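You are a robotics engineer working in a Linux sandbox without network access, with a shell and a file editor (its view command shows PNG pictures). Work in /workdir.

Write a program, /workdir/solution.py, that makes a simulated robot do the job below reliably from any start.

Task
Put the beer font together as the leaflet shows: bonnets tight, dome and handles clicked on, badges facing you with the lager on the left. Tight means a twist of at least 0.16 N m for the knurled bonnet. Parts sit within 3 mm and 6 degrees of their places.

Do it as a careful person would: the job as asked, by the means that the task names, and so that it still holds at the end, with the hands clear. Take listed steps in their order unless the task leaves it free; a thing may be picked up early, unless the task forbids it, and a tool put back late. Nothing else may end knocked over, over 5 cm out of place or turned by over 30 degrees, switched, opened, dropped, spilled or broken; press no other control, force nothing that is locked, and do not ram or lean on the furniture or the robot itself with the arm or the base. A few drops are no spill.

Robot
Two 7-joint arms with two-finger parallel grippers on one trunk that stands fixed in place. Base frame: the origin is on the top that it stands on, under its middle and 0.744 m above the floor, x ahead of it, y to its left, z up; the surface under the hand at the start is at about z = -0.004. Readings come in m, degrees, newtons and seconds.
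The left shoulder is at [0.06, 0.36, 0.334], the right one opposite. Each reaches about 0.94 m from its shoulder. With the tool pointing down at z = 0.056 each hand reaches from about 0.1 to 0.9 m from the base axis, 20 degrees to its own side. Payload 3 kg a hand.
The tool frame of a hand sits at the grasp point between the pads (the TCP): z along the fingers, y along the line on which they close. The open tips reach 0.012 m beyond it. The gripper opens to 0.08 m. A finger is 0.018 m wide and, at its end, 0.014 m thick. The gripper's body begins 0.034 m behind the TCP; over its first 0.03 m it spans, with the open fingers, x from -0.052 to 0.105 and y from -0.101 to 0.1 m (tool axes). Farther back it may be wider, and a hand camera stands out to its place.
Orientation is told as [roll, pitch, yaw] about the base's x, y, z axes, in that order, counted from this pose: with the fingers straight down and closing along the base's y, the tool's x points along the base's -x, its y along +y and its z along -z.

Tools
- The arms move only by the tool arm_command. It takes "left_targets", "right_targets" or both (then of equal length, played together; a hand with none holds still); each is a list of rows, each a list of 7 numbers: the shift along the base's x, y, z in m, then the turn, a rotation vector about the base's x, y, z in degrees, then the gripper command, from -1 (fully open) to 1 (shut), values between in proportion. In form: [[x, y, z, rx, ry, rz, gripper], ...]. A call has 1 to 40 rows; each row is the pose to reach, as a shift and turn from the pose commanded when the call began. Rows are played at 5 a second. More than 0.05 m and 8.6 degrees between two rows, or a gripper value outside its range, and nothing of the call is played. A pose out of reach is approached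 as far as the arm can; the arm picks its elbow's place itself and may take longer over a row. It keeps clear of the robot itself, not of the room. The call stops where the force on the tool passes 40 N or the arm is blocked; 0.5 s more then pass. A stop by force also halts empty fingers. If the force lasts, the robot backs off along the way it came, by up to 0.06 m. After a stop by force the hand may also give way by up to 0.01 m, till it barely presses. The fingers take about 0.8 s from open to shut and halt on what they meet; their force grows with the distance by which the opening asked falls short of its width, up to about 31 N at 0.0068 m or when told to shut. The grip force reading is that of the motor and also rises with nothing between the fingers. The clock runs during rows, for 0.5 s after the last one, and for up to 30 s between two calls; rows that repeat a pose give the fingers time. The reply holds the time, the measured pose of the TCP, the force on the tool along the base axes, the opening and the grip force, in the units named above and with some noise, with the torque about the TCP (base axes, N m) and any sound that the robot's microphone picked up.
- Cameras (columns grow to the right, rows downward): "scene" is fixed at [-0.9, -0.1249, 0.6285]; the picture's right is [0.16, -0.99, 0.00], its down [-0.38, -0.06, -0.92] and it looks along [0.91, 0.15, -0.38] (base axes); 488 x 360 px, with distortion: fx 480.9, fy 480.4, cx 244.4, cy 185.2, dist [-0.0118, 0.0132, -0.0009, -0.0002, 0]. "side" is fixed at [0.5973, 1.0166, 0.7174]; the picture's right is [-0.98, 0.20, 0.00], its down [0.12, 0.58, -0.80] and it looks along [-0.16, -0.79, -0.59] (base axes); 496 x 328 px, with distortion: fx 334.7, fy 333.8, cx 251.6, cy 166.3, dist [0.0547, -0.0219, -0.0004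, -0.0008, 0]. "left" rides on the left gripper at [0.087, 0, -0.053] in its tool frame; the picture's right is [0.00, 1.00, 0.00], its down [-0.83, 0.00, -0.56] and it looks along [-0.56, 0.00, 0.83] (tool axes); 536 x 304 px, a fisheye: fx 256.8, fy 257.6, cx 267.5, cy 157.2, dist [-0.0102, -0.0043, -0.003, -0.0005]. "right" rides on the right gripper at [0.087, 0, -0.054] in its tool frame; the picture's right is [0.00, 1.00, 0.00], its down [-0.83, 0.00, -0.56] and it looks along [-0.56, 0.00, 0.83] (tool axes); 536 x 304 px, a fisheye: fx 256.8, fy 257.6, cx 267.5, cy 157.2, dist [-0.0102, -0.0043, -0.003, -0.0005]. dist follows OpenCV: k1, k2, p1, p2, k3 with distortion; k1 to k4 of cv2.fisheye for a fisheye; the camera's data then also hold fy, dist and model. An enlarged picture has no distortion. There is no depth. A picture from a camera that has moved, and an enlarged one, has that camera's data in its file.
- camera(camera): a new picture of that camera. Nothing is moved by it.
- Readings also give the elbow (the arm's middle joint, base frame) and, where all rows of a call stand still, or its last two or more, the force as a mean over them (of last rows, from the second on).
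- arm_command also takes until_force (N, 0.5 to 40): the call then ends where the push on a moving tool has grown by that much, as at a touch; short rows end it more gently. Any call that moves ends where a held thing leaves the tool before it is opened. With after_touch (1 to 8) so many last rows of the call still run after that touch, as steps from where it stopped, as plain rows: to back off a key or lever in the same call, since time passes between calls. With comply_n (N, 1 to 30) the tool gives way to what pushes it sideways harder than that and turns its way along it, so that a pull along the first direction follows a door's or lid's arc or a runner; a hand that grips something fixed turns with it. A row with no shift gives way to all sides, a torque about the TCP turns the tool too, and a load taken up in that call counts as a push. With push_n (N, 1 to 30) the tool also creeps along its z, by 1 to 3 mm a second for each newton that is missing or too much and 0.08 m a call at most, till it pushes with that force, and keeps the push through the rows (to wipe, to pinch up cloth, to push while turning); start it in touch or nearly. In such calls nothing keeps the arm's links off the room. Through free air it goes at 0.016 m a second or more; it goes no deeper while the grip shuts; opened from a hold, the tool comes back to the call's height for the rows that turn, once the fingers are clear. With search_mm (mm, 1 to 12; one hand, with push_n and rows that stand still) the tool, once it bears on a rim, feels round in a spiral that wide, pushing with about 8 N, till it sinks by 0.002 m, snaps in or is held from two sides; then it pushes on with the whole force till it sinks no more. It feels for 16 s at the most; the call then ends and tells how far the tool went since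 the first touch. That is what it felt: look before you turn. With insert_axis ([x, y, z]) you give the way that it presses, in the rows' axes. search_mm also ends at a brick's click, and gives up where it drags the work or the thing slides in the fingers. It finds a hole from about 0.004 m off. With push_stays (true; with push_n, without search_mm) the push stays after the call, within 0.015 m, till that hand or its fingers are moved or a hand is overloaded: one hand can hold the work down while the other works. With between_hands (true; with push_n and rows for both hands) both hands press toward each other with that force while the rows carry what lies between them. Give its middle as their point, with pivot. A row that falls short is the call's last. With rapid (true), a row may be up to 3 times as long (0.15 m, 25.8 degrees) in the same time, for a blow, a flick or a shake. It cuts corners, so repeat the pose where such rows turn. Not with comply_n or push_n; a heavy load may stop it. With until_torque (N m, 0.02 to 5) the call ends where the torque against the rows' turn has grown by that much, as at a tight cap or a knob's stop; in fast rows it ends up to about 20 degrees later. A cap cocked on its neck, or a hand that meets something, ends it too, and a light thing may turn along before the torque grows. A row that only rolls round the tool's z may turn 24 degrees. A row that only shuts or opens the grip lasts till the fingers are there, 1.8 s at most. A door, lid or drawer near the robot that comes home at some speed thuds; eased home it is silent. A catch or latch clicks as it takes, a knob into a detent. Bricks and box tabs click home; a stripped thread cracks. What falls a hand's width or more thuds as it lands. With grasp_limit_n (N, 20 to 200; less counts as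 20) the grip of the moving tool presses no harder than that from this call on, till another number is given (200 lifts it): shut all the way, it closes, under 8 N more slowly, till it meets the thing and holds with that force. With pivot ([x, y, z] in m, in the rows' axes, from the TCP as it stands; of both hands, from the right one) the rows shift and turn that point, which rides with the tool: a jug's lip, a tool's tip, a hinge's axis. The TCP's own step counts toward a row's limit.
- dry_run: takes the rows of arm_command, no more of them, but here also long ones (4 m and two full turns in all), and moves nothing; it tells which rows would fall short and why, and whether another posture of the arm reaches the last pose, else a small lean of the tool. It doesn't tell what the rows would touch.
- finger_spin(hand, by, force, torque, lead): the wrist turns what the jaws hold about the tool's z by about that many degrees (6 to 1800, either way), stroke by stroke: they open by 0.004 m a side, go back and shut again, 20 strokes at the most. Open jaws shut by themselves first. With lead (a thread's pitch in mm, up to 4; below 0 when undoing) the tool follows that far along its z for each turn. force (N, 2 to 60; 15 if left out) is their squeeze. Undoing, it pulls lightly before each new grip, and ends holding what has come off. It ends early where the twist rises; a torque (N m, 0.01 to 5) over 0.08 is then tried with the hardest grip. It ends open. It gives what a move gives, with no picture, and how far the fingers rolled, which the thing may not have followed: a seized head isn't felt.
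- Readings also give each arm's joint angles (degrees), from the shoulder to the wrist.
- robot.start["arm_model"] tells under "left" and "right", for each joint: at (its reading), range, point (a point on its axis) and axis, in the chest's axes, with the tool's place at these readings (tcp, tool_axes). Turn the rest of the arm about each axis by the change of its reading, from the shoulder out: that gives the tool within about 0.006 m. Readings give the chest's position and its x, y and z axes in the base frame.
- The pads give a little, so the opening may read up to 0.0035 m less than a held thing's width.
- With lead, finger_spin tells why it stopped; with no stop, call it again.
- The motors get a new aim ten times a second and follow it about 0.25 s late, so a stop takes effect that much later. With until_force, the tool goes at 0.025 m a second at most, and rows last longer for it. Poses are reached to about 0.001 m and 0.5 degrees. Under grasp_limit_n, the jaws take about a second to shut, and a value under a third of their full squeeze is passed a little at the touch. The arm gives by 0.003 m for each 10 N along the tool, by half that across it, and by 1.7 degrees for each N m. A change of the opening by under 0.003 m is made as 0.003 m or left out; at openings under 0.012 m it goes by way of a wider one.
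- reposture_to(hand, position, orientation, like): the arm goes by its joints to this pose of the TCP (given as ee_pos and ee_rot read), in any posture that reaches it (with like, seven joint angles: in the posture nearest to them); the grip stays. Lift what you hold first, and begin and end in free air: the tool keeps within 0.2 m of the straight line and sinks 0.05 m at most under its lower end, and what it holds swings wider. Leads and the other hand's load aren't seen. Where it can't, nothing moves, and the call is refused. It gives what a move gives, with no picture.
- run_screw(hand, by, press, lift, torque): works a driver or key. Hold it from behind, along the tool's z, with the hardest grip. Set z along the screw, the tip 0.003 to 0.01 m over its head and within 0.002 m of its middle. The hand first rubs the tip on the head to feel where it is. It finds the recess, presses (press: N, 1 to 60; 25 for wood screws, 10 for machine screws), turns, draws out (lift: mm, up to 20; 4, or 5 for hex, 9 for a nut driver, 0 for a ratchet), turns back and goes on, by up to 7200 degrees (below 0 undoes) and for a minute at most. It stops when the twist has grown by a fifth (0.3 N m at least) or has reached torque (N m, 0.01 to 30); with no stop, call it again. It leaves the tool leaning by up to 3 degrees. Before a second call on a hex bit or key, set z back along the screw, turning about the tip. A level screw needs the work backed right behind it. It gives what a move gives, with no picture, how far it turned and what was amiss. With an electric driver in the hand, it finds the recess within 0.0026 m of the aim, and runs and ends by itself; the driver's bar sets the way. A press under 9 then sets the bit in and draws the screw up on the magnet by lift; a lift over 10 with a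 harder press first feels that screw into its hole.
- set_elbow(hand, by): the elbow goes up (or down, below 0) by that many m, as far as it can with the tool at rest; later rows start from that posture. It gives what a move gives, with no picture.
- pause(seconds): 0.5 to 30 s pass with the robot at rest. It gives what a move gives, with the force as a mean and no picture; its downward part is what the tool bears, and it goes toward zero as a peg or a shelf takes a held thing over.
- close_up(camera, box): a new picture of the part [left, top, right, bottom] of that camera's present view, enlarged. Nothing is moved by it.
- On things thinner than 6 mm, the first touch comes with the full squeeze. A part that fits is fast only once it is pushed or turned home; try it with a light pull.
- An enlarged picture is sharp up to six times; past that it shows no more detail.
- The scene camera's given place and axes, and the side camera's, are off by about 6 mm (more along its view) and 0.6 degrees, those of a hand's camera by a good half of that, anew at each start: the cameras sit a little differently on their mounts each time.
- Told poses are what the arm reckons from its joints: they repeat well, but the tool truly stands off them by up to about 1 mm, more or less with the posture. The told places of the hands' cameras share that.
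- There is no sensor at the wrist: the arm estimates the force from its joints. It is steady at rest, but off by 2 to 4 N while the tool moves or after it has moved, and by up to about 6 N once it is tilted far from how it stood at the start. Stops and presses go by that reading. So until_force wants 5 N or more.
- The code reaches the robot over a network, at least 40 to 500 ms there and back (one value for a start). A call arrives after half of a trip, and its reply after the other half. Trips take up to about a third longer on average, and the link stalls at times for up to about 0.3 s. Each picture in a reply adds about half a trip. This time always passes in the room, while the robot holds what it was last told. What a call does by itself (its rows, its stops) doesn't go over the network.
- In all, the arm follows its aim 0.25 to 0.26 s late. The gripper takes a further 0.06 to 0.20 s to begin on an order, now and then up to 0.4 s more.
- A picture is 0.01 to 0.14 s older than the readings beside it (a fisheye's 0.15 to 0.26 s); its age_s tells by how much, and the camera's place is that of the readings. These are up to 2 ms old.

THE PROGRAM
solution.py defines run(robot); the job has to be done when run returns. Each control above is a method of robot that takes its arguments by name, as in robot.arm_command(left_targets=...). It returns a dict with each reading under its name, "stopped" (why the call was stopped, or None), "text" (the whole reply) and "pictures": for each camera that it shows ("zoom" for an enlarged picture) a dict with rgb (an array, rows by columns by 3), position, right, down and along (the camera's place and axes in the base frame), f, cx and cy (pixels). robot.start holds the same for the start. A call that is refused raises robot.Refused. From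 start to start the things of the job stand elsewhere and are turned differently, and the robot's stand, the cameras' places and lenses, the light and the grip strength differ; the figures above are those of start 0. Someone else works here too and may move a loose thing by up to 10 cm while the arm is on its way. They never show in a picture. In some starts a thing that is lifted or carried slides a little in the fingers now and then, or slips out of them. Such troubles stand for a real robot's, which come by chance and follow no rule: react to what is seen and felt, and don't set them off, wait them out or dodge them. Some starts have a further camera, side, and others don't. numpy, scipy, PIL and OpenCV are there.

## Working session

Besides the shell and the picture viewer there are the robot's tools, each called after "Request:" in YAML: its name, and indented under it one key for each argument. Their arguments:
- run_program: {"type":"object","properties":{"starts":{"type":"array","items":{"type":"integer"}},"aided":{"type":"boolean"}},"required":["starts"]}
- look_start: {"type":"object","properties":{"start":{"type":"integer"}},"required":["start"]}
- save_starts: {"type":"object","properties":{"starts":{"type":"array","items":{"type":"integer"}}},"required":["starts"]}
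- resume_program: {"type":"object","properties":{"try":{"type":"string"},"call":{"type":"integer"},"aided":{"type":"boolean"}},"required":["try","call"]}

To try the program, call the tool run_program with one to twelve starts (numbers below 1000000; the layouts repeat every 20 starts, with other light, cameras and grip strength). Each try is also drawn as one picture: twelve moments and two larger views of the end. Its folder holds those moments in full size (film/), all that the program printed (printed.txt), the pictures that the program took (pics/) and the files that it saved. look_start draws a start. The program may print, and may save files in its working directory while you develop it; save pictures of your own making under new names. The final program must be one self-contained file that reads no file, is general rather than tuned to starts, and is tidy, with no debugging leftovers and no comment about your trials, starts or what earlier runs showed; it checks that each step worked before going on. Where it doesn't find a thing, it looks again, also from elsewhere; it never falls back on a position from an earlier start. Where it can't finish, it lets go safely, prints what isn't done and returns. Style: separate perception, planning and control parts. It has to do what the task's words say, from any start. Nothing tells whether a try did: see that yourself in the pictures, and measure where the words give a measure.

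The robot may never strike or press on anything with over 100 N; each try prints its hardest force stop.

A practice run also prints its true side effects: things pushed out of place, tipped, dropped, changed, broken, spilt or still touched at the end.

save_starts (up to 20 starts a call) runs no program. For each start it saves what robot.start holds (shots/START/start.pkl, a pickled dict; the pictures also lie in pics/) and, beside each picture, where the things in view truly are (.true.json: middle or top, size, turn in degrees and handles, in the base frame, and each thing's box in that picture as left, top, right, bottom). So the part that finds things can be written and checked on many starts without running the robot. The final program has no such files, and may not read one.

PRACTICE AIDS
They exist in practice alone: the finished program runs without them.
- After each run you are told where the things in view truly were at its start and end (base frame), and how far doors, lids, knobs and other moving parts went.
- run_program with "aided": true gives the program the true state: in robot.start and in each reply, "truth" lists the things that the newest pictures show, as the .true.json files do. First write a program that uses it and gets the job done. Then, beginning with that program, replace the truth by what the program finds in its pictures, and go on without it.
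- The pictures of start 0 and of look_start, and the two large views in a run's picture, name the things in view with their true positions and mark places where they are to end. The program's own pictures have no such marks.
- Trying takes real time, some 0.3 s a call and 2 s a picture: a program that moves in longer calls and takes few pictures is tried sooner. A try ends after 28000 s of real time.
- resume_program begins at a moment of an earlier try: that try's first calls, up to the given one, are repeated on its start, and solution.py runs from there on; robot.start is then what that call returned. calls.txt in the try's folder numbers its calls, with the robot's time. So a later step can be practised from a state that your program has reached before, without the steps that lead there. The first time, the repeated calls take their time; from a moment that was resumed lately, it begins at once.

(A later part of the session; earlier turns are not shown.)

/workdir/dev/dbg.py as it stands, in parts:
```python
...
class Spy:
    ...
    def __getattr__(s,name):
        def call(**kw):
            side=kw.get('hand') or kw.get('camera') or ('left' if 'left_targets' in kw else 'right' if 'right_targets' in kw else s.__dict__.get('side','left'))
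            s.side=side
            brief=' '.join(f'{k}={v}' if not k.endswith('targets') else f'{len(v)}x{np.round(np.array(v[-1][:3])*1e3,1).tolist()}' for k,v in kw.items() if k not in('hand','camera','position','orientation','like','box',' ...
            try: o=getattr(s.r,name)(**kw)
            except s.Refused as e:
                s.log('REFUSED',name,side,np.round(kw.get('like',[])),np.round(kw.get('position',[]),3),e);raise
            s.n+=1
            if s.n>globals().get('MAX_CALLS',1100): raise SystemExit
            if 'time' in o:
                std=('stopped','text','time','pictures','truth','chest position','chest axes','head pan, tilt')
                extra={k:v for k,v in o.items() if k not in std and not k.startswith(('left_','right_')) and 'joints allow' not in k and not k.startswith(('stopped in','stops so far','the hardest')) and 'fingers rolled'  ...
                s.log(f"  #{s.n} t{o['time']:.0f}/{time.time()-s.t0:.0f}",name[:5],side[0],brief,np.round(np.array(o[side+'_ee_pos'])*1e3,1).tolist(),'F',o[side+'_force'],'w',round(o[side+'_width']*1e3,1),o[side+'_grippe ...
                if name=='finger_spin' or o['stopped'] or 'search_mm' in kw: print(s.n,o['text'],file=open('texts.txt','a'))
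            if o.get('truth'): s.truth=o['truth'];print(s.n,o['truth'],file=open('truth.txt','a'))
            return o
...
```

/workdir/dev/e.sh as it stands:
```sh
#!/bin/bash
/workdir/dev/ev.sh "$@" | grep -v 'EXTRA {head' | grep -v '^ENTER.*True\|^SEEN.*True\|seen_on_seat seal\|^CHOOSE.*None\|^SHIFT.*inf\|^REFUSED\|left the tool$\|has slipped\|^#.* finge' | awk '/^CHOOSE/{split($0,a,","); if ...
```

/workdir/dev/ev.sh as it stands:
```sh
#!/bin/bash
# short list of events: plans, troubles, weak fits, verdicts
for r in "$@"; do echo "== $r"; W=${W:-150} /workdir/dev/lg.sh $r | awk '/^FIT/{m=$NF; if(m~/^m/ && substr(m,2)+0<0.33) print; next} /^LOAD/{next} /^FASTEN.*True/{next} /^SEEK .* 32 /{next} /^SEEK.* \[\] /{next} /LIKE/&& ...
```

```bash
sleep 200; cat /tmp/b.txt | tail -3 | cut -c1-200; cd /workdir; cat /tmp/lim.py; sed -i "s/('stopped in','stops so far','the hardest')/('stopped in','stops so far','the hardest','hardest press')/" dev/dbg.py; dev/build.sh /tmp/lim.py dev/dbg.py; cat dev/build.sh
```

```text
15 [] 44s
17 [] grid>(0,11,0) handle>(6,2,0) 132s
19 [] 60s
MAX_SETBACKS=16;MAX_CALLS=1400
#!/bin/bash
cd /workdir; python3 - src/*.py "$@" > solution.py <<'PY'
import sys
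print('\n\n\n'.join(open(f).read().strip('\n') for f in sys.argv[1:]))
PY
python3 -m py_compile solution.py; rm -rf __pycache__
```

Request:
run_program:
  starts: [87,107]

```text
start 87: the program ran to its end; ended at 1942 s after 806 calls; force stops 0; side effects: none; picture: runs/047_start87/film.png
truly, at the start (base frame, m): steel drip tray middle [0.484, 0.402, 0.011], turned -180.0 degrees; black drip grid middle [-0.127, 0.113, 0.009], turned -157.0 degrees; red seat seal middle [0.145, 0.257, 0.003], turned -25.0 degrees; white piston middle [0.277, -0.212, 0.025], turned -170.0 degrees; yellow lager badge middle [0.08, -0.059, 0.04], turned -130.0 degrees; red seat seal middle [0.086, 0.24, 0.003], turned -125.0 degrees; white piston middle [0.139, -0.215, 0.006], turned -127.0 degrees; green cider badge middle [0.013, -0.14, 0.04], turned -130.0 degrees; knurled bonnet middle [0.335, 0.312, 0.007], turned -75.0 degrees; black tap handle middle [0.262, -0.183, 0.011], turned -53.0 degrees; knurled bonnet middle [0.406, 0.188, 0.007], turned -84.0 degrees; black tap handle middle [0.162, -0.131, 0.019], turned -84.0 degrees; copper dome cap middle [0.279, 0.416, 0.013], turned -23.0 degrees; pillar candle middle [0.632, -0.331, 0.17], turned 50.0 degrees
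truly, at the end (base frame, m): steel drip tray middle [0.181, 0.14, 0.018], turned 50.0 degrees; black drip grid middle [0.181, 0.14, 0.033], turned 50.0 degrees; red seat seal middle [0.164, 0.07, 0.199], turned 100.0 degrees; white piston middle [0.247, 0.169, 0.23], turned 169.0 degrees; yellow lager badge middle [0.308, 0.118, 0.251], turned -130.0 degrees; red seat seal middle [0.247, 0.169, 0.199], turned -92.0 degrees; white piston middle [0.164, 0.069, 0.23], turned -130.0 degrees; green cider badge middle [0.224, 0.019, 0.251], turned -130.0 degrees; knurled bonnet middle [0.248, 0.169, 0.219], turned 130.0 degrees; black tap handle middle [0.247, 0.169, 0.275], turned -153.0 degrees; knurled bonnet middle [0.164, 0.069, 0.219], turned -70.0 degrees; black tap handle middle [0.164, 0.069, 0.275], turned -122.0 degrees; copper dome cap middle [0.266, 0.068, 0.252], turned 128.0 degrees; sausage middle [-0.007, -1.102, 0.135]; lighter button middle [0.361, -1.087, 0.154], slid to -0.0 (shut 0.0, open 0.003)
truly, parts that move: lighter button slides from 0 (shut) to 3 (open) mm: -0 at the start, -0 to -0 on the way, -0 at the end
drip tray: done
drip grid: the right arm finds no way
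drip grid: the right arm finds no way
drip grid: done
left seal: done
left piston: done
left bonnet: done
right seal: done
right piston: the piston lies otherwise than it seemed
right piston: the fingers meet something
right piston: done
right bonnet: done
dome: done
lager badge: done
cider badge: done
left handle: done
right handle: done
The font is put together.

start 107: the program ran to its end; ended at 1882 s after 840 calls; force stops 0; side effects: none; picture: runs/047_start107/film.png
truly, at the start (base frame, m): steel drip tray middle [0.484, 0.401, 0.011], turned -180.0 degrees; black drip grid middle [-0.127, 0.113, 0.009], turned -157.0 degrees; red seat seal middle [0.145, 0.257, 0.003], turned -25.0 degrees; white piston middle [0.277, -0.212, 0.025], turned -170.0 degrees; yellow lager badge middle [0.08, -0.059, 0.04], turned -130.0 degrees; red seat seal middle [0.086, 0.24, 0.003], turned -125.0 degrees; white piston middle [0.139, -0.215, 0.006], turned -127.0 degrees; green cider badge middle [0.012, -0.14, 0.04], turned -130.0 degrees; knurled bonnet middle [0.335, 0.312, 0.007], turned -75.0 degrees; black tap handle middle [0.262, -0.183, 0.011], turned -53.0 degrees; knurled bonnet middle [0.406, 0.188, 0.007], turned -84.0 degrees; black tap handle middle [0.162, -0.131, 0.019], turned -84.0 degrees; copper dome cap middle [0.279, 0.416, 0.013], turned -23.0 degrees; font leaflet middle [0.641, 0.178, 0.126], turned -130.0 degrees; pillar candle middle [0.632, -0.331, 0.17], turned 50.0 degrees
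truly, at the end (base frame, m): steel drip tray middle [0.182, 0.138, 0.018], turned 50.0 degrees; black drip grid middle [0.182, 0.139, 0.033], turned 51.0 degrees; red seat seal middle [0.164, 0.069, 0.199], turned 124.0 degrees; white piston middle [0.248, 0.169, 0.23], turned 169.0 degrees; yellow lager badge middle [0.308, 0.119, 0.251], turned -130.0 degrees; red seat seal middle [0.248, 0.17, 0.199], turned -123.0 degrees; white piston middle [0.163, 0.069, 0.23], turned -145.0 degrees; green cider badge middle [0.224, 0.019, 0.251], turned -130.0 degrees; knurled bonnet middle [0.248, 0.169, 0.219], turned -110.0 degrees; black tap handle middle [0.248, 0.169, 0.275], turned -154.0 degrees; knurled bonnet middle [0.164, 0.069, 0.219], turned -80.0 degrees; black tap handle middle [0.163, 0.069, 0.275], turned -117.0 degrees; copper dome cap middle [0.266, 0.068, 0.252], turned 137.0 degrees; sausage middle [-0.007, -1.102, 0.135]; lighter button middle [0.361, -1.087, 0.154], slid to -0.0 (shut 0.0, open 0.003)
truly, parts that move: lighter button slides from 0 (shut) to 3 (open) mm: -0 at the start, -0 to -0 on the way, -0 at the end
drip tray: done
drip grid: the right arm finds no way
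drip grid: the right arm finds no way
drip grid: done
left seal: done
left piston: done
left bonnet: done
right seal: stopped in row 4 (right hand): the held thing left the tool; the commanded pose is now the measured one
right seal: done
right piston: the piston lies otherwise than it seemed
right piston: done
right bonnet: done
dome: done
lager badge: done
cider badge: done
left handle: done
right handle: done
The font is put together.
```

```bash
cd /workdir; for r in 047_start87 047_start107; do echo == $r; dev/e.sh $r | cut -c1-170 | head -40; grep -c -E 'leant|hardest' runs/$r/log.txt; done
```

```text
== 047_start87
== 047_start87
SHIFT seal 22.81 (right,9,[0.37,-0.03,-0.])
SHIFT seal 26.13 (right,9,[0.4,-0.12,-0.])
SHIFT tray 14.13 (left,(0.0),[0.46,0.36,-0.])
SHIFT tray 14.23 (left,(0.0),[0.46,0.36,-0.])
SHIFT grid 19.32 (left,(1.12),[0.46,0.36,-0.])
CHOOSE @214 drip grid (right,tilt,28,1.12,3.36,0.031)
 right arm finds no way
SHIFT grid 19.32 (left,(1.12),[0.46,0.36,-0.])
CHOOSE @215 drip grid (right,tilt,28,1.12,10.67,0.031)
 right arm finds no way
SHIFT grid 19.32 (left,(1.12),[0.46,0.36,-0.])
SHIFT grid 18.00 (left,(0.0),[0.46,0.36,-0.])
CHOOSE @268 drip grid (right,tilt,28,1.12,6.87,0.031)
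FIT22 seen_on_seat grid g0.09>0.29 m0.29
FASTEN left bonnet False
SEEN left bonnet (False,[-0.15,0.35,2.75],)
MEND bonnet right 0.0 1.70
SEEN left bonnet (False,[-0.,0.05,4.02],)
SHIFT piston 15.58 (left,(6.92),[0.41,-0.1,0.01])
CHOOSE @470 right piston (left,tilt,-110,6.93,1.27,0.05)
 piston lies otherwise than it seemed
SHIFT piston 9.09 (left,(2.3),[0.43,-0.12,0.01])
CHOOSE @505 right piston (left,tilt,-60,2.15,2.98,0.027)
 fingers meet something
SHIFT piston 8.75 (right,(2.3),[0.4,-0.03,0.01])
FASTEN right bonnet False
SEEN right bonnet (False,[0.39,-0.21,2.48],)
MEND bonnet right 0.0 1.40
SEEN right bonnet (False,[0.16,0.,4.11],)
READ True
SHIFT handle 7.64 (left,(2.0),[0.28,-0.14,0.01])
0
== 047_start107
== 047_start107
SHIFT seal 18.51 (right,9,[0.37,-0.03,-0.])
SHIFT seal 25.18 (right,9,[0.4,-0.12,-0.])
SHIFT tray 14.28 (left,(0.0),[0.46,0.36,-0.])
SHIFT tray 14.14 (left,(0.0),[0.46,0.36,-0.])
SEEN drip tray (False,[0.43,-3.24,-0.81],)
MEND tray right 0.0 5.95
SHIFT grid 16.82 (left,(1.12),[0.46,0.36,-0.])
CHOOSE @227 drip grid (right,tilt,28,1.12,3.38,0.031)
 right arm finds no way
SHIFT grid 16.85 (left,(1.12),[0.46,0.36,-0.])
CHOOSE @228 drip grid (right,tilt,28,1.12,9.43,0.031)
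 right arm finds no way
SHIFT grid 16.85 (left,(1.12),[0.46,0.36,-0.])
SHIFT grid 15.46 (left,(0.0),[0.46,0.36,-0.])
CHOOSE @288 drip grid (right,tilt,28,1.12,5.93,0.031)
FIT24 seen_on_seat grid g0.12>0.29 m0.29
FASTEN left bonnet False
SEEN left bonnet (False,[-0.34,-0.07,3.32],)
MEND bonnet right 0.0 1.76
SEEN left bonnet (False,[-0.4,0.35,3.33],)
#474 r 4x[-0.8,0.6,35] [399.5,-117.9,48.7] F [0.7,-0.2,-0.1] w 0.0 0.1  STOP row 4 (right hand): the held thing left the tool; the commanded pose is
SETBACK stopped in row 4 (right hand): the held thing left the tool; the commanded pose is now the measured one
SEEK seal 8 [(0.84,[401,-119,4],1.0)]
SHIFT piston 15.73 (left,(6.92),[0.41,-0.1,0.01])
CHOOSE @519 right piston (left,tilt,-110,6.93,1.15,0.05)
 piston lies otherwise than it seemed
SHIFT piston 7.87 (right,(2.3),[0.41,-0.07,0.01])
FASTEN right bonnet False
SEEN right bonnet (False,[0.33,-0.14,2.53],)
MEND bonnet right 0.0 1.41
SEEN right bonnet (False,[0.19,0.33,3.23],)
READ True
SHIFT handle 7.53 (left,(2.0),[0.28,-0.14,0.01])
0
```

View /workdir/runs/047_start107/film.png

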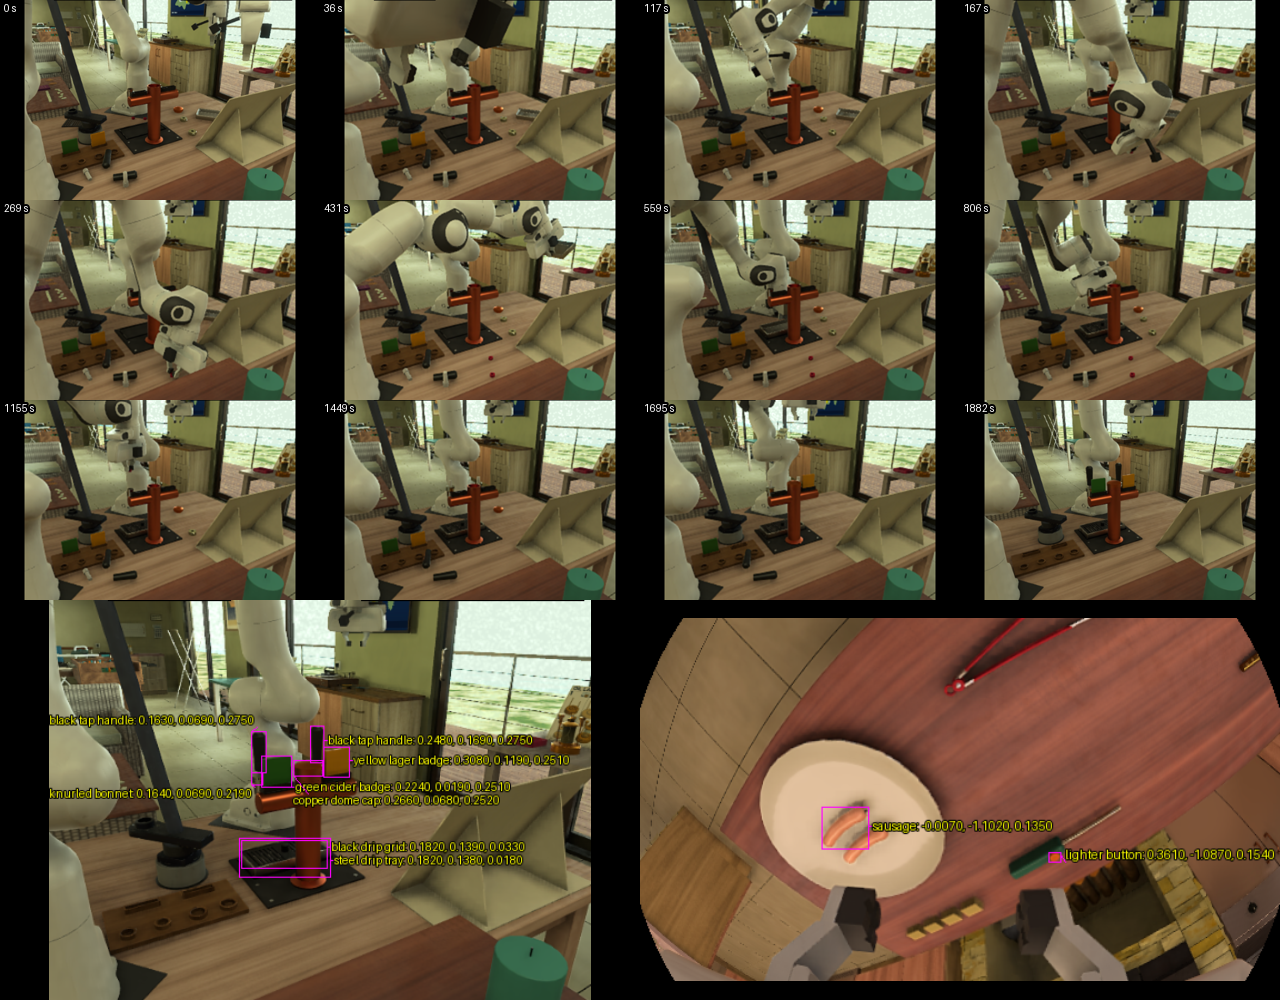

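```bash
cd /workdir; rm -rf dev/src_046; cp -r src dev/src_047; dev/build.sh; cp solution.py dev/good_047.py; dev/build.sh /tmp/lim.py dev/dbg.py; cd dev; (nohup python3 mc.py 'range(100,160)' > /tmp/mc1.txt 2>&1 &) ; echo started
```

```text
started
```

Request:
run_program:
  starts: [102,103,104,105,106,108,109,110]

```text
start 102: the program ran to its end; ended at 1477 s after 720 calls; force stops 1, the hardest at 40 N; side effects: none; picture: runs/048_start102/film.png
truly, at the start (base frame, m): steel drip tray middle [0.254, 0.193, 0.006], turned 29.0 degrees; black drip grid middle [0.077, -0.166, 0.004], turned -147.0 degrees; red seat seal middle [0.249, -0.138, -0.002], turned -51.0 degrees; white piston middle [0.494, -0.423, 0.02], turned -18.0 degrees; yellow lager badge middle [0.332, -0.225, 0.035], turned -97.0 degrees; red seat seal middle [0.151, -0.051, -0.002], turned 80.0 degrees; white piston middle [0.38, -0.462, 0.02], turned -117.0 degrees; green cider badge middle [0.319, -0.331, 0.035], turned -97.0 degrees; knurled bonnet middle [0.407, 0.155, 0.002], turned 32.0 degrees; black tap handle middle [0.381, -0.204, 0.017], turned 97.0 degrees; knurled bonnet middle [0.416, 0.246, 0.002], turned 171.0 degrees; black tap handle middle [0.458, -0.262, 0.011], turned -56.0 degrees; copper dome cap middle [0.395, 0.364, 0.009], turned -143.0 degrees; font leaflet middle [0.623, 0.321, 0.125], turned -98.0 degrees
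truly, at the end (base frame, m): steel drip tray middle [0.307, -0.005, 0.013], turned -97.0 degrees; black drip grid middle [0.307, -0.004, 0.029], turned -97.0 degrees; red seat seal middle [0.331, -0.074, 0.198], turned 68.0 degrees; white piston middle [0.347, 0.059, 0.23], turned 58.0 degrees; yellow lager badge middle [0.427, 0.049, 0.252], turned -97.0 degrees; white piston middle [0.331, -0.074, 0.23], turned -56.0 degrees; green cider badge middle [0.411, -0.084, 0.252], turned -97.0 degrees; knurled bonnet middle [0.331, -0.074, 0.219], turned -60.0 degrees; black tap handle middle [0.331, -0.074, 0.277], turned -48.0 degrees; knurled bonnet middle [0.347, 0.059, 0.219], turned 86.0 degrees; black tap handle middle [0.347, 0.059, 0.277], turned -166.0 degrees; copper dome cap middle [0.419, -0.017, 0.253], turned 91.0 degrees
drip tray: done
drip grid: stopped in row 4 (left hand): the held thing left the tool; the commanded pose is now the measured one
drip grid: stopped (right hand): the held thing left the tool; the commanded pose is now the measured one
drip grid: done
left seal: done
left piston: done
left bonnet: done
right seal: done
right piston: done
right bonnet: done
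dome: done
lager badge: done
cider badge: done
left handle: done
right handle: done
The font is put together.

start 103: the program ran to its end; ended at 1352 s after 615 calls; force stops 0; side effects: none; picture: runs/048_start103/film.png
truly, at the start (base frame, m): steel drip tray middle [0.407, 0.444, 0.007], turned -85.0 degrees; black drip grid middle [0.208, -0.219, 0.004], turned 64.0 degrees; red seat seal middle [0.513, 0.38, -0.001], turned -108.0 degrees; white piston middle [0.542, -0.129, 0.02], turned -25.0 degrees; yellow lager badge middle [0.347, -0.077, 0.035], turned -94.0 degrees; red seat seal middle [0.17, 0.443, -0.001], turned -108.0 degrees; white piston middle [0.474, -0.277, 0.02], turned 170.0 degrees; green cider badge middle [0.339, -0.183, 0.035], turned -94.0 degrees; knurled bonnet middle [0.56, 0.106, 0.002], turned 68.0 degrees; black tap handle middle [0.497, -0.031, 0.006], turned -48.0 degrees; knurled bonnet middle [0.407, 0.289, 0.002], turned 44.0 degrees; black tap handle middle [0.469, -0.14, 0.012], turned -63.0 degrees; copper dome cap middle [0.298, 0.295, 0.009], turned -71.0 degrees; font leaflet middle [0.654, 0.486, 0.126], turned -94.0 degrees; pillar candle middle [0.944, -0.104, 0.162], turned 86.0 degrees; pillar candle middle [0.934, -0.234, 0.149], turned 86.0 degrees
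truly, at the end (base frame, m): steel drip tray middle [0.312, 0.143, 0.013], turned 86.0 degrees; black drip grid middle [0.313, 0.143, 0.029], turned -94.0 degrees; red seat seal middle [0.349, 0.207, 0.197], turned -179.0 degrees; white piston middle [0.349, 0.207, 0.229], turned -123.0 degrees; yellow lager badge middle [0.43, 0.201, 0.25], turned -94.0 degrees; red seat seal middle [0.339, 0.074, 0.197], turned 59.0 degrees; white piston middle [0.339, 0.074, 0.229], turned 86.0 degrees; green cider badge middle [0.419, 0.068, 0.25], turned -94.0 degrees; knurled bonnet middle [0.349, 0.207, 0.218], turned 137.0 degrees; black tap handle middle [0.339, 0.074, 0.275], turned -116.0 degrees; knurled bonnet middle [0.339, 0.075, 0.218], turned 95.0 degrees; black tap handle middle [0.35, 0.208, 0.275], turned -48.0 degrees; copper dome cap middle [0.424, 0.135, 0.251], turned 176.0 degrees
drip tray: done
drip grid: done
left seal: done
left piston: done
left bonnet: done
right seal: done
right piston: done
right bonnet: done
dome: done
lager badge: done
cider badge: done
left handle: done
right handle: done
The font is put together.

start 104: the program did not end by itself; ended at 82 s after 66 calls; force stops 0; side effects: none; picture: runs/048_start104/film.png
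truly, at the start (base frame, m): steel drip tray middle [0.144, 0.19, 0.001], turned 92.0 degrees; black drip grid middle [0.157, -0.225, -0.001], turned 0.0 degrees; red seat seal middle [0.137, 0.005, -0.006], turned 86.0 degrees; white piston middle [0.513, -0.027, 0.014], turned -157.0 degrees; yellow lager badge middle [0.303, -0.187, 0.027], turned -96.0 degrees; red seat seal middle [0.341, 0.299, -0.006], turned 44.0 degrees; white piston middle [0.445, -0.032, 0.014], turned -147.0 degrees; green cider badge middle [0.294, -0.28, 0.027], turned -96.0 degrees; knurled bonnet middle [0.534, 0.025, -0.003], turned 91.0 degrees; black tap handle middle [0.256, 0.018, 0.007], turned -3.0 degrees; knurled bonnet middle [0.402, 0.328, -0.003], turned -90.0 degrees; black tap handle middle [0.432, -0.183, 0.001], turned -20.0 degrees; copper dome cap middle [0.388, 0.214, 0.003], turned -32.0 degrees; font leaflet middle [0.627, 0.302, 0.123], turned -99.0 degrees; pillar candle middle [0.895, -0.223, 0.152], turned 84.0 degrees; pillar candle middle [0.908, -0.093, 0.162], turned 84.0 degrees
truly, at the end (base frame, m): steel drip tray middle [0.144, 0.19, 0.001], turned 92.0 degrees; black drip grid middle [0.157, -0.225, -0.001], turned 0.0 degrees; red seat seal middle [0.137, 0.005, -0.006], turned 86.0 degrees; white piston middle [0.513, -0.027, 0.014], turned -157.0 degrees; yellow lager badge middle [0.303, -0.187, 0.027], turned -96.0 degrees; red seat seal middle [0.341, 0.299, -0.006], turned 44.0 degrees; white piston middle [0.445, -0.032, 0.014], turned -147.0 degrees; knurled bonnet middle [0.534, 0.025, -0.003], turned 91.0 degrees; black tap handle middle [0.256, 0.018, 0.007], turned -3.0 degrees; knurled bonnet middle [0.402, 0.328, -0.003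], turned -90.0 degrees; black tap handle middle [0.432, -0.183, 0.001], turned -20.0 degrees; copper dome cap middle [0.388, 0.214, 0.003], turned -32.0 degrees; font leaflet middle [0.627, 0.302, 0.123], turned -99.0 degrees

start 105: the program ran to its end; ended at 1609 s after 695 calls; force stops 0; side effects: none; picture: runs/048_start105/film.png
truly, at the start (base frame, m): steel drip tray middle [0.244, 0.148, 0.005], turned -85.0 degrees; black drip grid middle [0.229, -0.409, 0.003], turned 143.0 degrees; red seat seal middle [0.391, 0.085, -0.002], turned -41.0 degrees; white piston middle [0.33, -0.285, 0.001], turned 100.0 degrees; yellow lager badge middle [0.394, -0.336, 0.033], turned -84.0 degrees; red seat seal middle [0.194, -0.057, -0.002], turned -9.0 degrees; white piston middle [0.277, -0.282, 0.001], turned -26.0 degrees; green cider badge middle [0.405, -0.436, 0.033], turned -84.0 degrees; knurled bonnet middle [0.553, -0.028, 0.001], turned -158.0 degrees; black tap handle middle [0.549, -0.291, 0.005], turned -16.0 degrees; knurled bonnet middle [0.383, 0.176, 0.001], turned 132.0 degrees; black tap handle middle [0.566, -0.374, 0.005], turned 26.0 degrees; copper dome cap middle [0.37, 0.272, 0.007], turned 86.0 degrees; font leaflet middle [0.585, 0.237, 0.124], turned -89.0 degrees
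truly, at the end (base frame, m): steel drip tray middle [0.321, -0.124, 0.011], turned -83.0 degrees; black drip grid middle [0.321, -0.123, 0.027], turned -83.0 degrees; red seat seal middle [0.343, -0.059, 0.185], turned -19.0 degrees; white piston middle [0.357, -0.181, 0.214], turned -86.0 degrees; yellow lager badge middle [0.418, -0.05, 0.234], turned -84.0 degrees; red seat seal middle [0.357, -0.182, 0.185], turned -153.0 degrees; white piston middle [0.343, -0.058, 0.214], turned -179.0 degrees; green cider badge middle [0.431, -0.173, 0.234], turned -83.0 degrees; knurled bonnet middle [0.357, -0.181, 0.204], turned 172.0 degrees; black tap handle middle [0.357, -0.181, 0.257], turned -82.0 degrees; knurled bonnet middle [0.343, -0.058, 0.204], turned -27.0 degrees; black tap handle middle [0.343, -0.058, 0.257], turned 105.0 degrees; copper dome cap middle [0.424, -0.111, 0.235], turned -70.0 degrees
drip tray: stopped (left hand): the held thing left the tool; the commanded pose is now the measured one
drip tray: done
drip grid: done
left seal: done
left piston: done
left bonnet: done
right seal: done
right piston: the right piston is not in its place
right piston: done
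right bonnet: done
dome: done
lager badge: done
cider badge: done
left handle: done
right handle: done
The font is put together.

start 106: the program ran to its end; ended at 1265 s after 665 calls; force stops 0; side effects: none; picture: runs/048_start106/film.png
truly, at the start (base frame, m): steel drip tray middle [0.405, 0.386, 0.009], turned 101.0 degrees; black drip grid middle [-0.071, 0.127, 0.007], turned -151.0 degrees; red seat seal middle [0.196, 0.314, 0.001], turned -131.0 degrees; white piston middle [0.165, 0.119, 0.029], turned -141.0 degrees; yellow lager badge middle [0.133, -0.005, 0.038], turned -142.0 degrees; red seat seal middle [0.61, 0.204, 0.001], turned 152.0 degrees; white piston middle [0.159, 0.061, 0.023], turned 151.0 degrees; green cider badge middle [0.05, -0.07, 0.038], turned -142.0 degrees; knurled bonnet middle [0.501, 0.009, 0.004], turned -70.0 degrees; black tap handle middle [0.272, -0.112, 0.008], turned 179.0 degrees; knurled bonnet middle [0.486, 0.239, 0.004], turned -68.0 degrees; black tap handle middle [0.182, -0.198, 0.008], turned 119.0 degrees; copper dome cap middle [0.632, 0.294, 0.011], turned 83.0 degrees
truly, at the end (base frame, m): steel drip tray middle [0.272, 0.17, 0.015], turned 38.0 degrees; black drip grid middle [0.272, 0.169, 0.031], turned -142.0 degrees; red seat seal middle [0.24, 0.103, 0.198], turned 74.0 degrees; white piston middle [0.344, 0.185, 0.23], turned -42.0 degrees; yellow lager badge middle [0.392, 0.122, 0.251], turned -142.0 degrees; red seat seal middle [0.344, 0.184, 0.198], turned -73.0 degrees; white piston middle [0.24, 0.104, 0.23], turned -142.0 degrees; green cider badge middle [0.289, 0.041, 0.251], turned -142.0 degrees; knurled bonnet middle [0.344, 0.185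, 0.219], turned -107.0 degrees; black tap handle middle [0.344, 0.185, 0.275], turned 153.0 degrees; knurled bonnet middle [0.24, 0.103, 0.219], turned 9.0 degrees; black tap handle middle [0.24, 0.104, 0.275], turned -105.0 degrees; copper dome cap middle [0.341, 0.082, 0.252], turned 93.0 degrees; lighter button middle [0.199, -1.068, 0.151], slid to -0.0 (shut 0.0, open 0.003); gas lighter middle [0.221, -1.052, 0.132], turned 38.0 degrees
truly, parts that move: lighter button slides from 0 (shut) to 3 (open) mm: -0 at the start, -0 to -0 on the way, -0 at the end
drip tray: done
drip grid: done
left seal: done
left piston: done
left bonnet: done
right seal: done
right piston: done
right bonnet: done
dome: the dome is not where it was
dome: done
lager badge: done
cider badge: done
left handle: done
right handle: done
The font is put together.

start 108: the program ran to its end; ended at 1977 s after 1402 calls; force stops 0; side effects: none; picture: runs/048_start108/film.png
truly, at the start (base frame, m): steel drip tray middle [0.143, 0.115, 0.009], turned -13.0 degrees; black drip grid middle [0.214, -0.406, 0.007], turned -164.0 degrees; red seat seal middle [0.244, -0.087, 0.002], turned -150.0 degrees; white piston middle [0.527, -0.195, 0.021], turned 54.0 degrees; yellow lager badge middle [0.395, -0.289, 0.034], turned -84.0 degrees; white piston middle [0.584, -0.353, 0.021], turned 52.0 degrees; green cider badge middle [0.405, -0.382, 0.034], turned -84.0 degrees; knurled bonnet middle [0.282, 0.113, 0.005], turned 166.0 degrees; black tap handle middle [0.507, -0.145, 0.008], turned 105.0 degrees; knurled bonnet middle [0.426, 0.201, 0.005], turned -112.0 degrees; black tap handle middle [0.54, -0.246, 0.008], turned 22.0 degrees; copper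 dome cap middle [0.316, 0.273, 0.011], turned 99.0 degrees; font leaflet middle [0.591, 0.333, 0.125], turned -84.0 degrees
truly, at the end (base frame, m): steel drip tray middle [0.321, -0.071, 0.014], turned 96.0 degrees; black drip grid middle [0.322, -0.071, 0.028], turned 96.0 degrees; white piston middle [0.357, -0.126, 0.203], turned -36.0 degrees; yellow lager badge middle [0.395, -0.289, 0.034], turned -84.0 degrees; white piston middle [0.345, -0.011, 0.203], turned -174.0 degrees; green cider badge middle [0.405, -0.382, 0.034], turned -84.0 degrees; knurled bonnet middle [0.344, -0.011, 0.194], turned 37.0 degrees; black tap handle middle [0.507, -0.145, 0.008], turned 105.0 degrees; knurled bonnet middle [0.426, 0.201, 0.005], turned -112.0 degrees; black tap handle middle [0.54, -0.246, 0.008], turned 22.0 degrees; copper dome cap middle [0.316, 0.273, 0.011], turned 99.0 degrees
drip tray: done
drip grid: done
left seal: done
left piston: done
left bonnet: stopped in row 4 (right hand): the held thing left the tool; the commanded pose is now the measured one
left bonnet: done
right seal: done
right piston: the right piston is not in its place
right piston: the piston is not where it was
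right piston: the piston is out of reach where it seems to be
right piston: the fingers did not close on the piston
right piston: the piston is not where it was

start 109: the program ran to its end; ended at 966 s after 673 calls; force stops 0; side effects: none; picture: runs/048_start109/film.png
truly, at the start (base frame, m): steel drip tray middle [0.086, 0.193, 0.006], turned -3.0 degrees; black drip grid middle [0.111, -0.199, 0.004], turned 139.0 degrees; red seat seal middle [0.148, -0.035, -0.001], turned 24.0 degrees; white piston middle [0.517, -0.125, 0.018], turned 33.0 degrees; yellow lager badge middle [0.356, -0.247, 0.031], turned -86.0 degrees; red seat seal middle [0.179, 0.02, -0.001], turned 49.0 degrees; white piston middle [0.329, -0.528, 0.018], turned -123.0 degrees; green cider badge middle [0.363, -0.341, 0.031], turned -86.0 degrees; knurled bonnet middle [0.521, 0.076, 0.002], turned 95.0 degrees; black tap handle middle [0.494, -0.197, 0.006], turned -81.0 degrees; knurled bonnet middle [0.397, 0.176, 0.002], turned -92.0 degrees; black tap handle middle [0.423, -0.261, 0.038], turned -86.0 degrees; copper dome cap middle [0.295, 0.166, 0.008], turned -128.0 degrees; pillar candle middle [0.955, -0.313, 0.152], turned 94.0 degrees
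truly, at the end (base frame, m): steel drip tray middle [0.292, -0.029, 0.012], turned -86.0 degrees; black drip grid middle [0.293, -0.025, 0.023], turned -86.0 degrees; red seat seal middle [0.148, -0.035, -0.001], turned 24.0 degrees; white piston middle [0.517, -0.125, 0.018], turned 33.0 degrees; yellow lager badge middle [0.356, -0.247, 0.031], turned -86.0 degrees; red seat seal middle [0.179, 0.02, -0.001], turned 49.0 degrees; white piston middle [0.329, -0.528, 0.018], turned -123.0 degrees; green cider badge middle [0.363, -0.341, 0.031], turned -86.0 degrees; knurled bonnet middle [0.521, 0.076, 0.002], turned 95.0 degrees; black tap handle middle [0.494, -0.197, 0.006], turned -81.0 degrees; knurled bonnet middle [0.397, 0.176, 0.002], turned -92.0 degrees; black tap handle middle [0.423, -0.261, 0.038], turned -86.0 degrees; copper dome cap middle [0.295, 0.166, 0.008], turned -128.0 degrees
drip tray: done
drip grid: the drip grid is not in its place
drip grid: the fingers did not close on the grid
Stopped: no grid is to be found.
Not done: drip grid, left seal, left piston, left bonnet, right seal, right piston, right bonnet, dome, lager badge, cider badge, left handle, right handle

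start 110: the program ran to its end; ended at 1326 s after 649 calls; force stops 0; side effects: none; picture: runs/048_start110/film.png
truly, at the start (base frame, m): steel drip tray middle [0.099, 0.172, 0.01], turned -13.0 degrees; black drip grid middle [0.218, -0.286, 0.008], turned -90.0 degrees; red seat seal middle [0.321, 0.148, 0.003], turned -73.0 degrees; white piston middle [0.577, -0.146, 0.024], turned 44.0 degrees; yellow lager badge middle [0.371, -0.199, 0.039], turned -87.0 degrees; red seat seal middle [0.235, 0.016, 0.003], turned -92.0 degrees; white piston middle [0.345, -0.036, 0.012], turned -5.0 degrees; green cider badge middle [0.377, -0.304, 0.039], turned -87.0 degrees; knurled bonnet middle [0.479, 0.156, 0.006], turned 179.0 degrees; black tap handle middle [0.382, -0.089, 0.016], turned 133.0 degrees; knurled bonnet middle [0.404, 0.264, 0.006], turned -17.0 degrees; black tap handle middle [0.46, -0.111, 0.01], turned -104.0 degrees; copper dome cap middle [0.237, 0.375, 0.013], turned 12.0 degrees; font leaflet middle [0.609, 0.307, 0.125], turned -86.0 degrees
truly, at the end (base frame, m): steel drip tray middle [0.308, 0.016, 0.017], turned 93.0 degrees; black drip grid middle [0.308, 0.015, 0.033], turned 93.0 degrees; red seat seal middle [0.344, -0.048, 0.199], turned 132.0 degrees; white piston middle [0.337, 0.082, 0.23], turned 38.0 degrees; yellow lager badge middle [0.416, 0.087, 0.251], turned -87.0 degrees; red seat seal middle [0.337, 0.082, 0.199], turned -81.0 degrees; white piston middle [0.344, -0.049, 0.23], turned 26.0 degrees; green cider badge middle [0.424, -0.043, 0.251], turned -87.0 degrees; knurled bonnet middle [0.344, -0.048, 0.219], turned -130.0 degrees; black tap handle middle [0.344, -0.049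, 0.275], turned -164.0 degrees; knurled bonnet middle [0.337, 0.082, 0.219], turned -25.0 degrees; black tap handle middle [0.338, 0.083, 0.276], turned -151.0 degrees; copper dome cap middle [0.42, 0.022, 0.252], turned 175.0 degrees
drip tray: done
drip grid: the grid is not where it was
drip grid: done
left seal: done
left piston: done
left bonnet: done
right seal: done
right piston: done
right bonnet: done
dome: done
lager badge: done
cider badge: done
left handle: done
right handle: done
The font is put together.
```

```bash
cd /workdir; ls -la --time-style=full-iso runs/048_start104 | tail -22 | awk '{print $5,$7,$9}'; grep -v "^  #" runs/048_start104/log.txt | cut -c1-200 | tail -8; cat runs/048_start104/printed.txt | tail; free -m; cat /tmp/mc1.txt | wc -l
```

```text
  
4096 22:31:18.050692186 .
4096 22:25:49.950680194 ..
1275 00:00:00.000000000 calls.txt
4096 22:31:17.398692162 film
1592227 00:00:00.000000000 film.png
0 22:25:44.238679986 fits.pkl
4441 22:30:48.398691102 log.txt
4096 22:27:45.858167275 pics
0 22:25:43.803575570 printed.txt
140706 22:30:48.418691103 seek66_cide.pkl
138949 22:30:01.350689383 seek66_dome.pkl
133882 22:28:57.882687063 seek66_grid.pkl
140070 22:30:32.964048514 seek66_lage.pkl
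135926 22:29:43.718688738 seek66_tray.pkl
150806 22:25:43.529063146 solution.py
2759740 22:27:45.894684432 views.pkl
SEEK grid 32 [(0.43, [157.0, -225.0, -2.0], 1.0)] 68s
SEEK tray 32 [(0.35, [145.0, 191.0, 1.0], 1.0)] 46s
SEEK dome 32 [(0.55, [389.0, 215.0, 3.0], 1.0)] 17s
SEEK lager badge 32 [(0.54, [303.0, -187.0, 26.0], 1.0)] 31s
SEEK cider badge 32 [(0.49, [294.0, -280.0, 25.0], 1.0)] 15s
               total        used        free      shared  buff/cache   available
Mem:            3984         588        3061          13         594        3396
Swap:              0           0           0
19
```

```bash
cd /workdir; dev/e.sh 048_start109 | cut -c1-170 | head -16;  dev/e.sh 048_start108 | cut -c1-170 | head -24
```

```text
== 048_start109
SHIFT tray 5.12 (right,(0.97),[0.13,0.15,-0.01])
FIT4 inspect tray g0.03>0.31 m0.32
FIT8 seen_on_seat tray g0.04>0.29 m0.29
SEEN drip tray (False,[-1.2,-1.26,1.65],)
MEND tray left 0.0 1.58
FIT10 seen_on_seat tray g0.12>0.23 m0.23
#191 l 3x[0,0,0] push_n=8 search_mm=4 insert_axis=[0,0,-1] [284.1,-24.9,35.1] F [0.6,-2.3,2.8] w 14.2 30.5  STOP row 3 (left hand): it sank and 
FIT15 seen_on_seat grid g-0.01>0.25 m0.25
SEEN drip grid (False,[-1.34,-3.22,6.19],)
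MEND grid left 1.12 1.48
FIT17 seen_on_seat grid g0.02>0.22 m0.22
SEEN drip grid (False,[-0.94,1.86,8.59],)
 drip grid is not in its place
FIT18 inspect grid g0.14>0.21 m0.24
 fingers did not close on the grid
== 048_start108
#149 r 3x[0,0,0] push_n=8 search_mm=4 insert_axis=[0,0,-1] [313.9,-72.3,41.5] F [3,-15.1,9.4] w 13.6 35.4  EXTRA {the right tool went since t
FIT10 seen_on_seat grid g-0.02>0.32 m0.32
#241 r 4x[0.9,-0.6,35] [283.6,112.2,49.1] F [0.6,-0.7,0] w 0.0 27.8  STOP row 4 (right hand): the held thing left the tool; the commanded pose is 
SETBACK stopped in row 4 (right hand): the held thing left the tool; the commanded pose is now the measured one
SEEK bonnet 8 [(0.58,[276,113,4],1.0)]
SEEN right piston (False,[-0.89,-0.7,2.58],)
MEND piston right 0.0 0.40
SEEN right piston (False,[-2.62,-3.59,0.99],)
 right piston is not in its place
FIT39 inspect piston g0.20>0.31 m0.21
 piston is not where it was
SEEK piston 8 [(0.04,[383,-204,-1],0.04)]
SEEK piston 24 [(0.18,[11,-603,7],-0.05)]
SEEK piston 8 [(0.05,[283,-204,21],-1.0)]
SEEK piston 8 [(0.06,[265,136,21],-1.0)]
SEEK piston 8 [(0.05,[390,-203,0],-0.2)]
SEEK piston 8 [(0.04,[516,135,0],-0.13)]
SEEK piston 8 [(0.17,[-32,-133,4],-0.09)]
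SEEK piston 8 [(0.16,[81,-10,25],-1.0)]
SEEK piston 8 [(0.09,[167,-447,-0],-0.15)]
SEEK piston 8 [(0.17,[419,201,24],-1.0)]
SEEK piston 8 [(0.05,[397,-320,33],-1.0)]
SEEK piston 8 [(0.07,[436,201,22],-1.0)]
```

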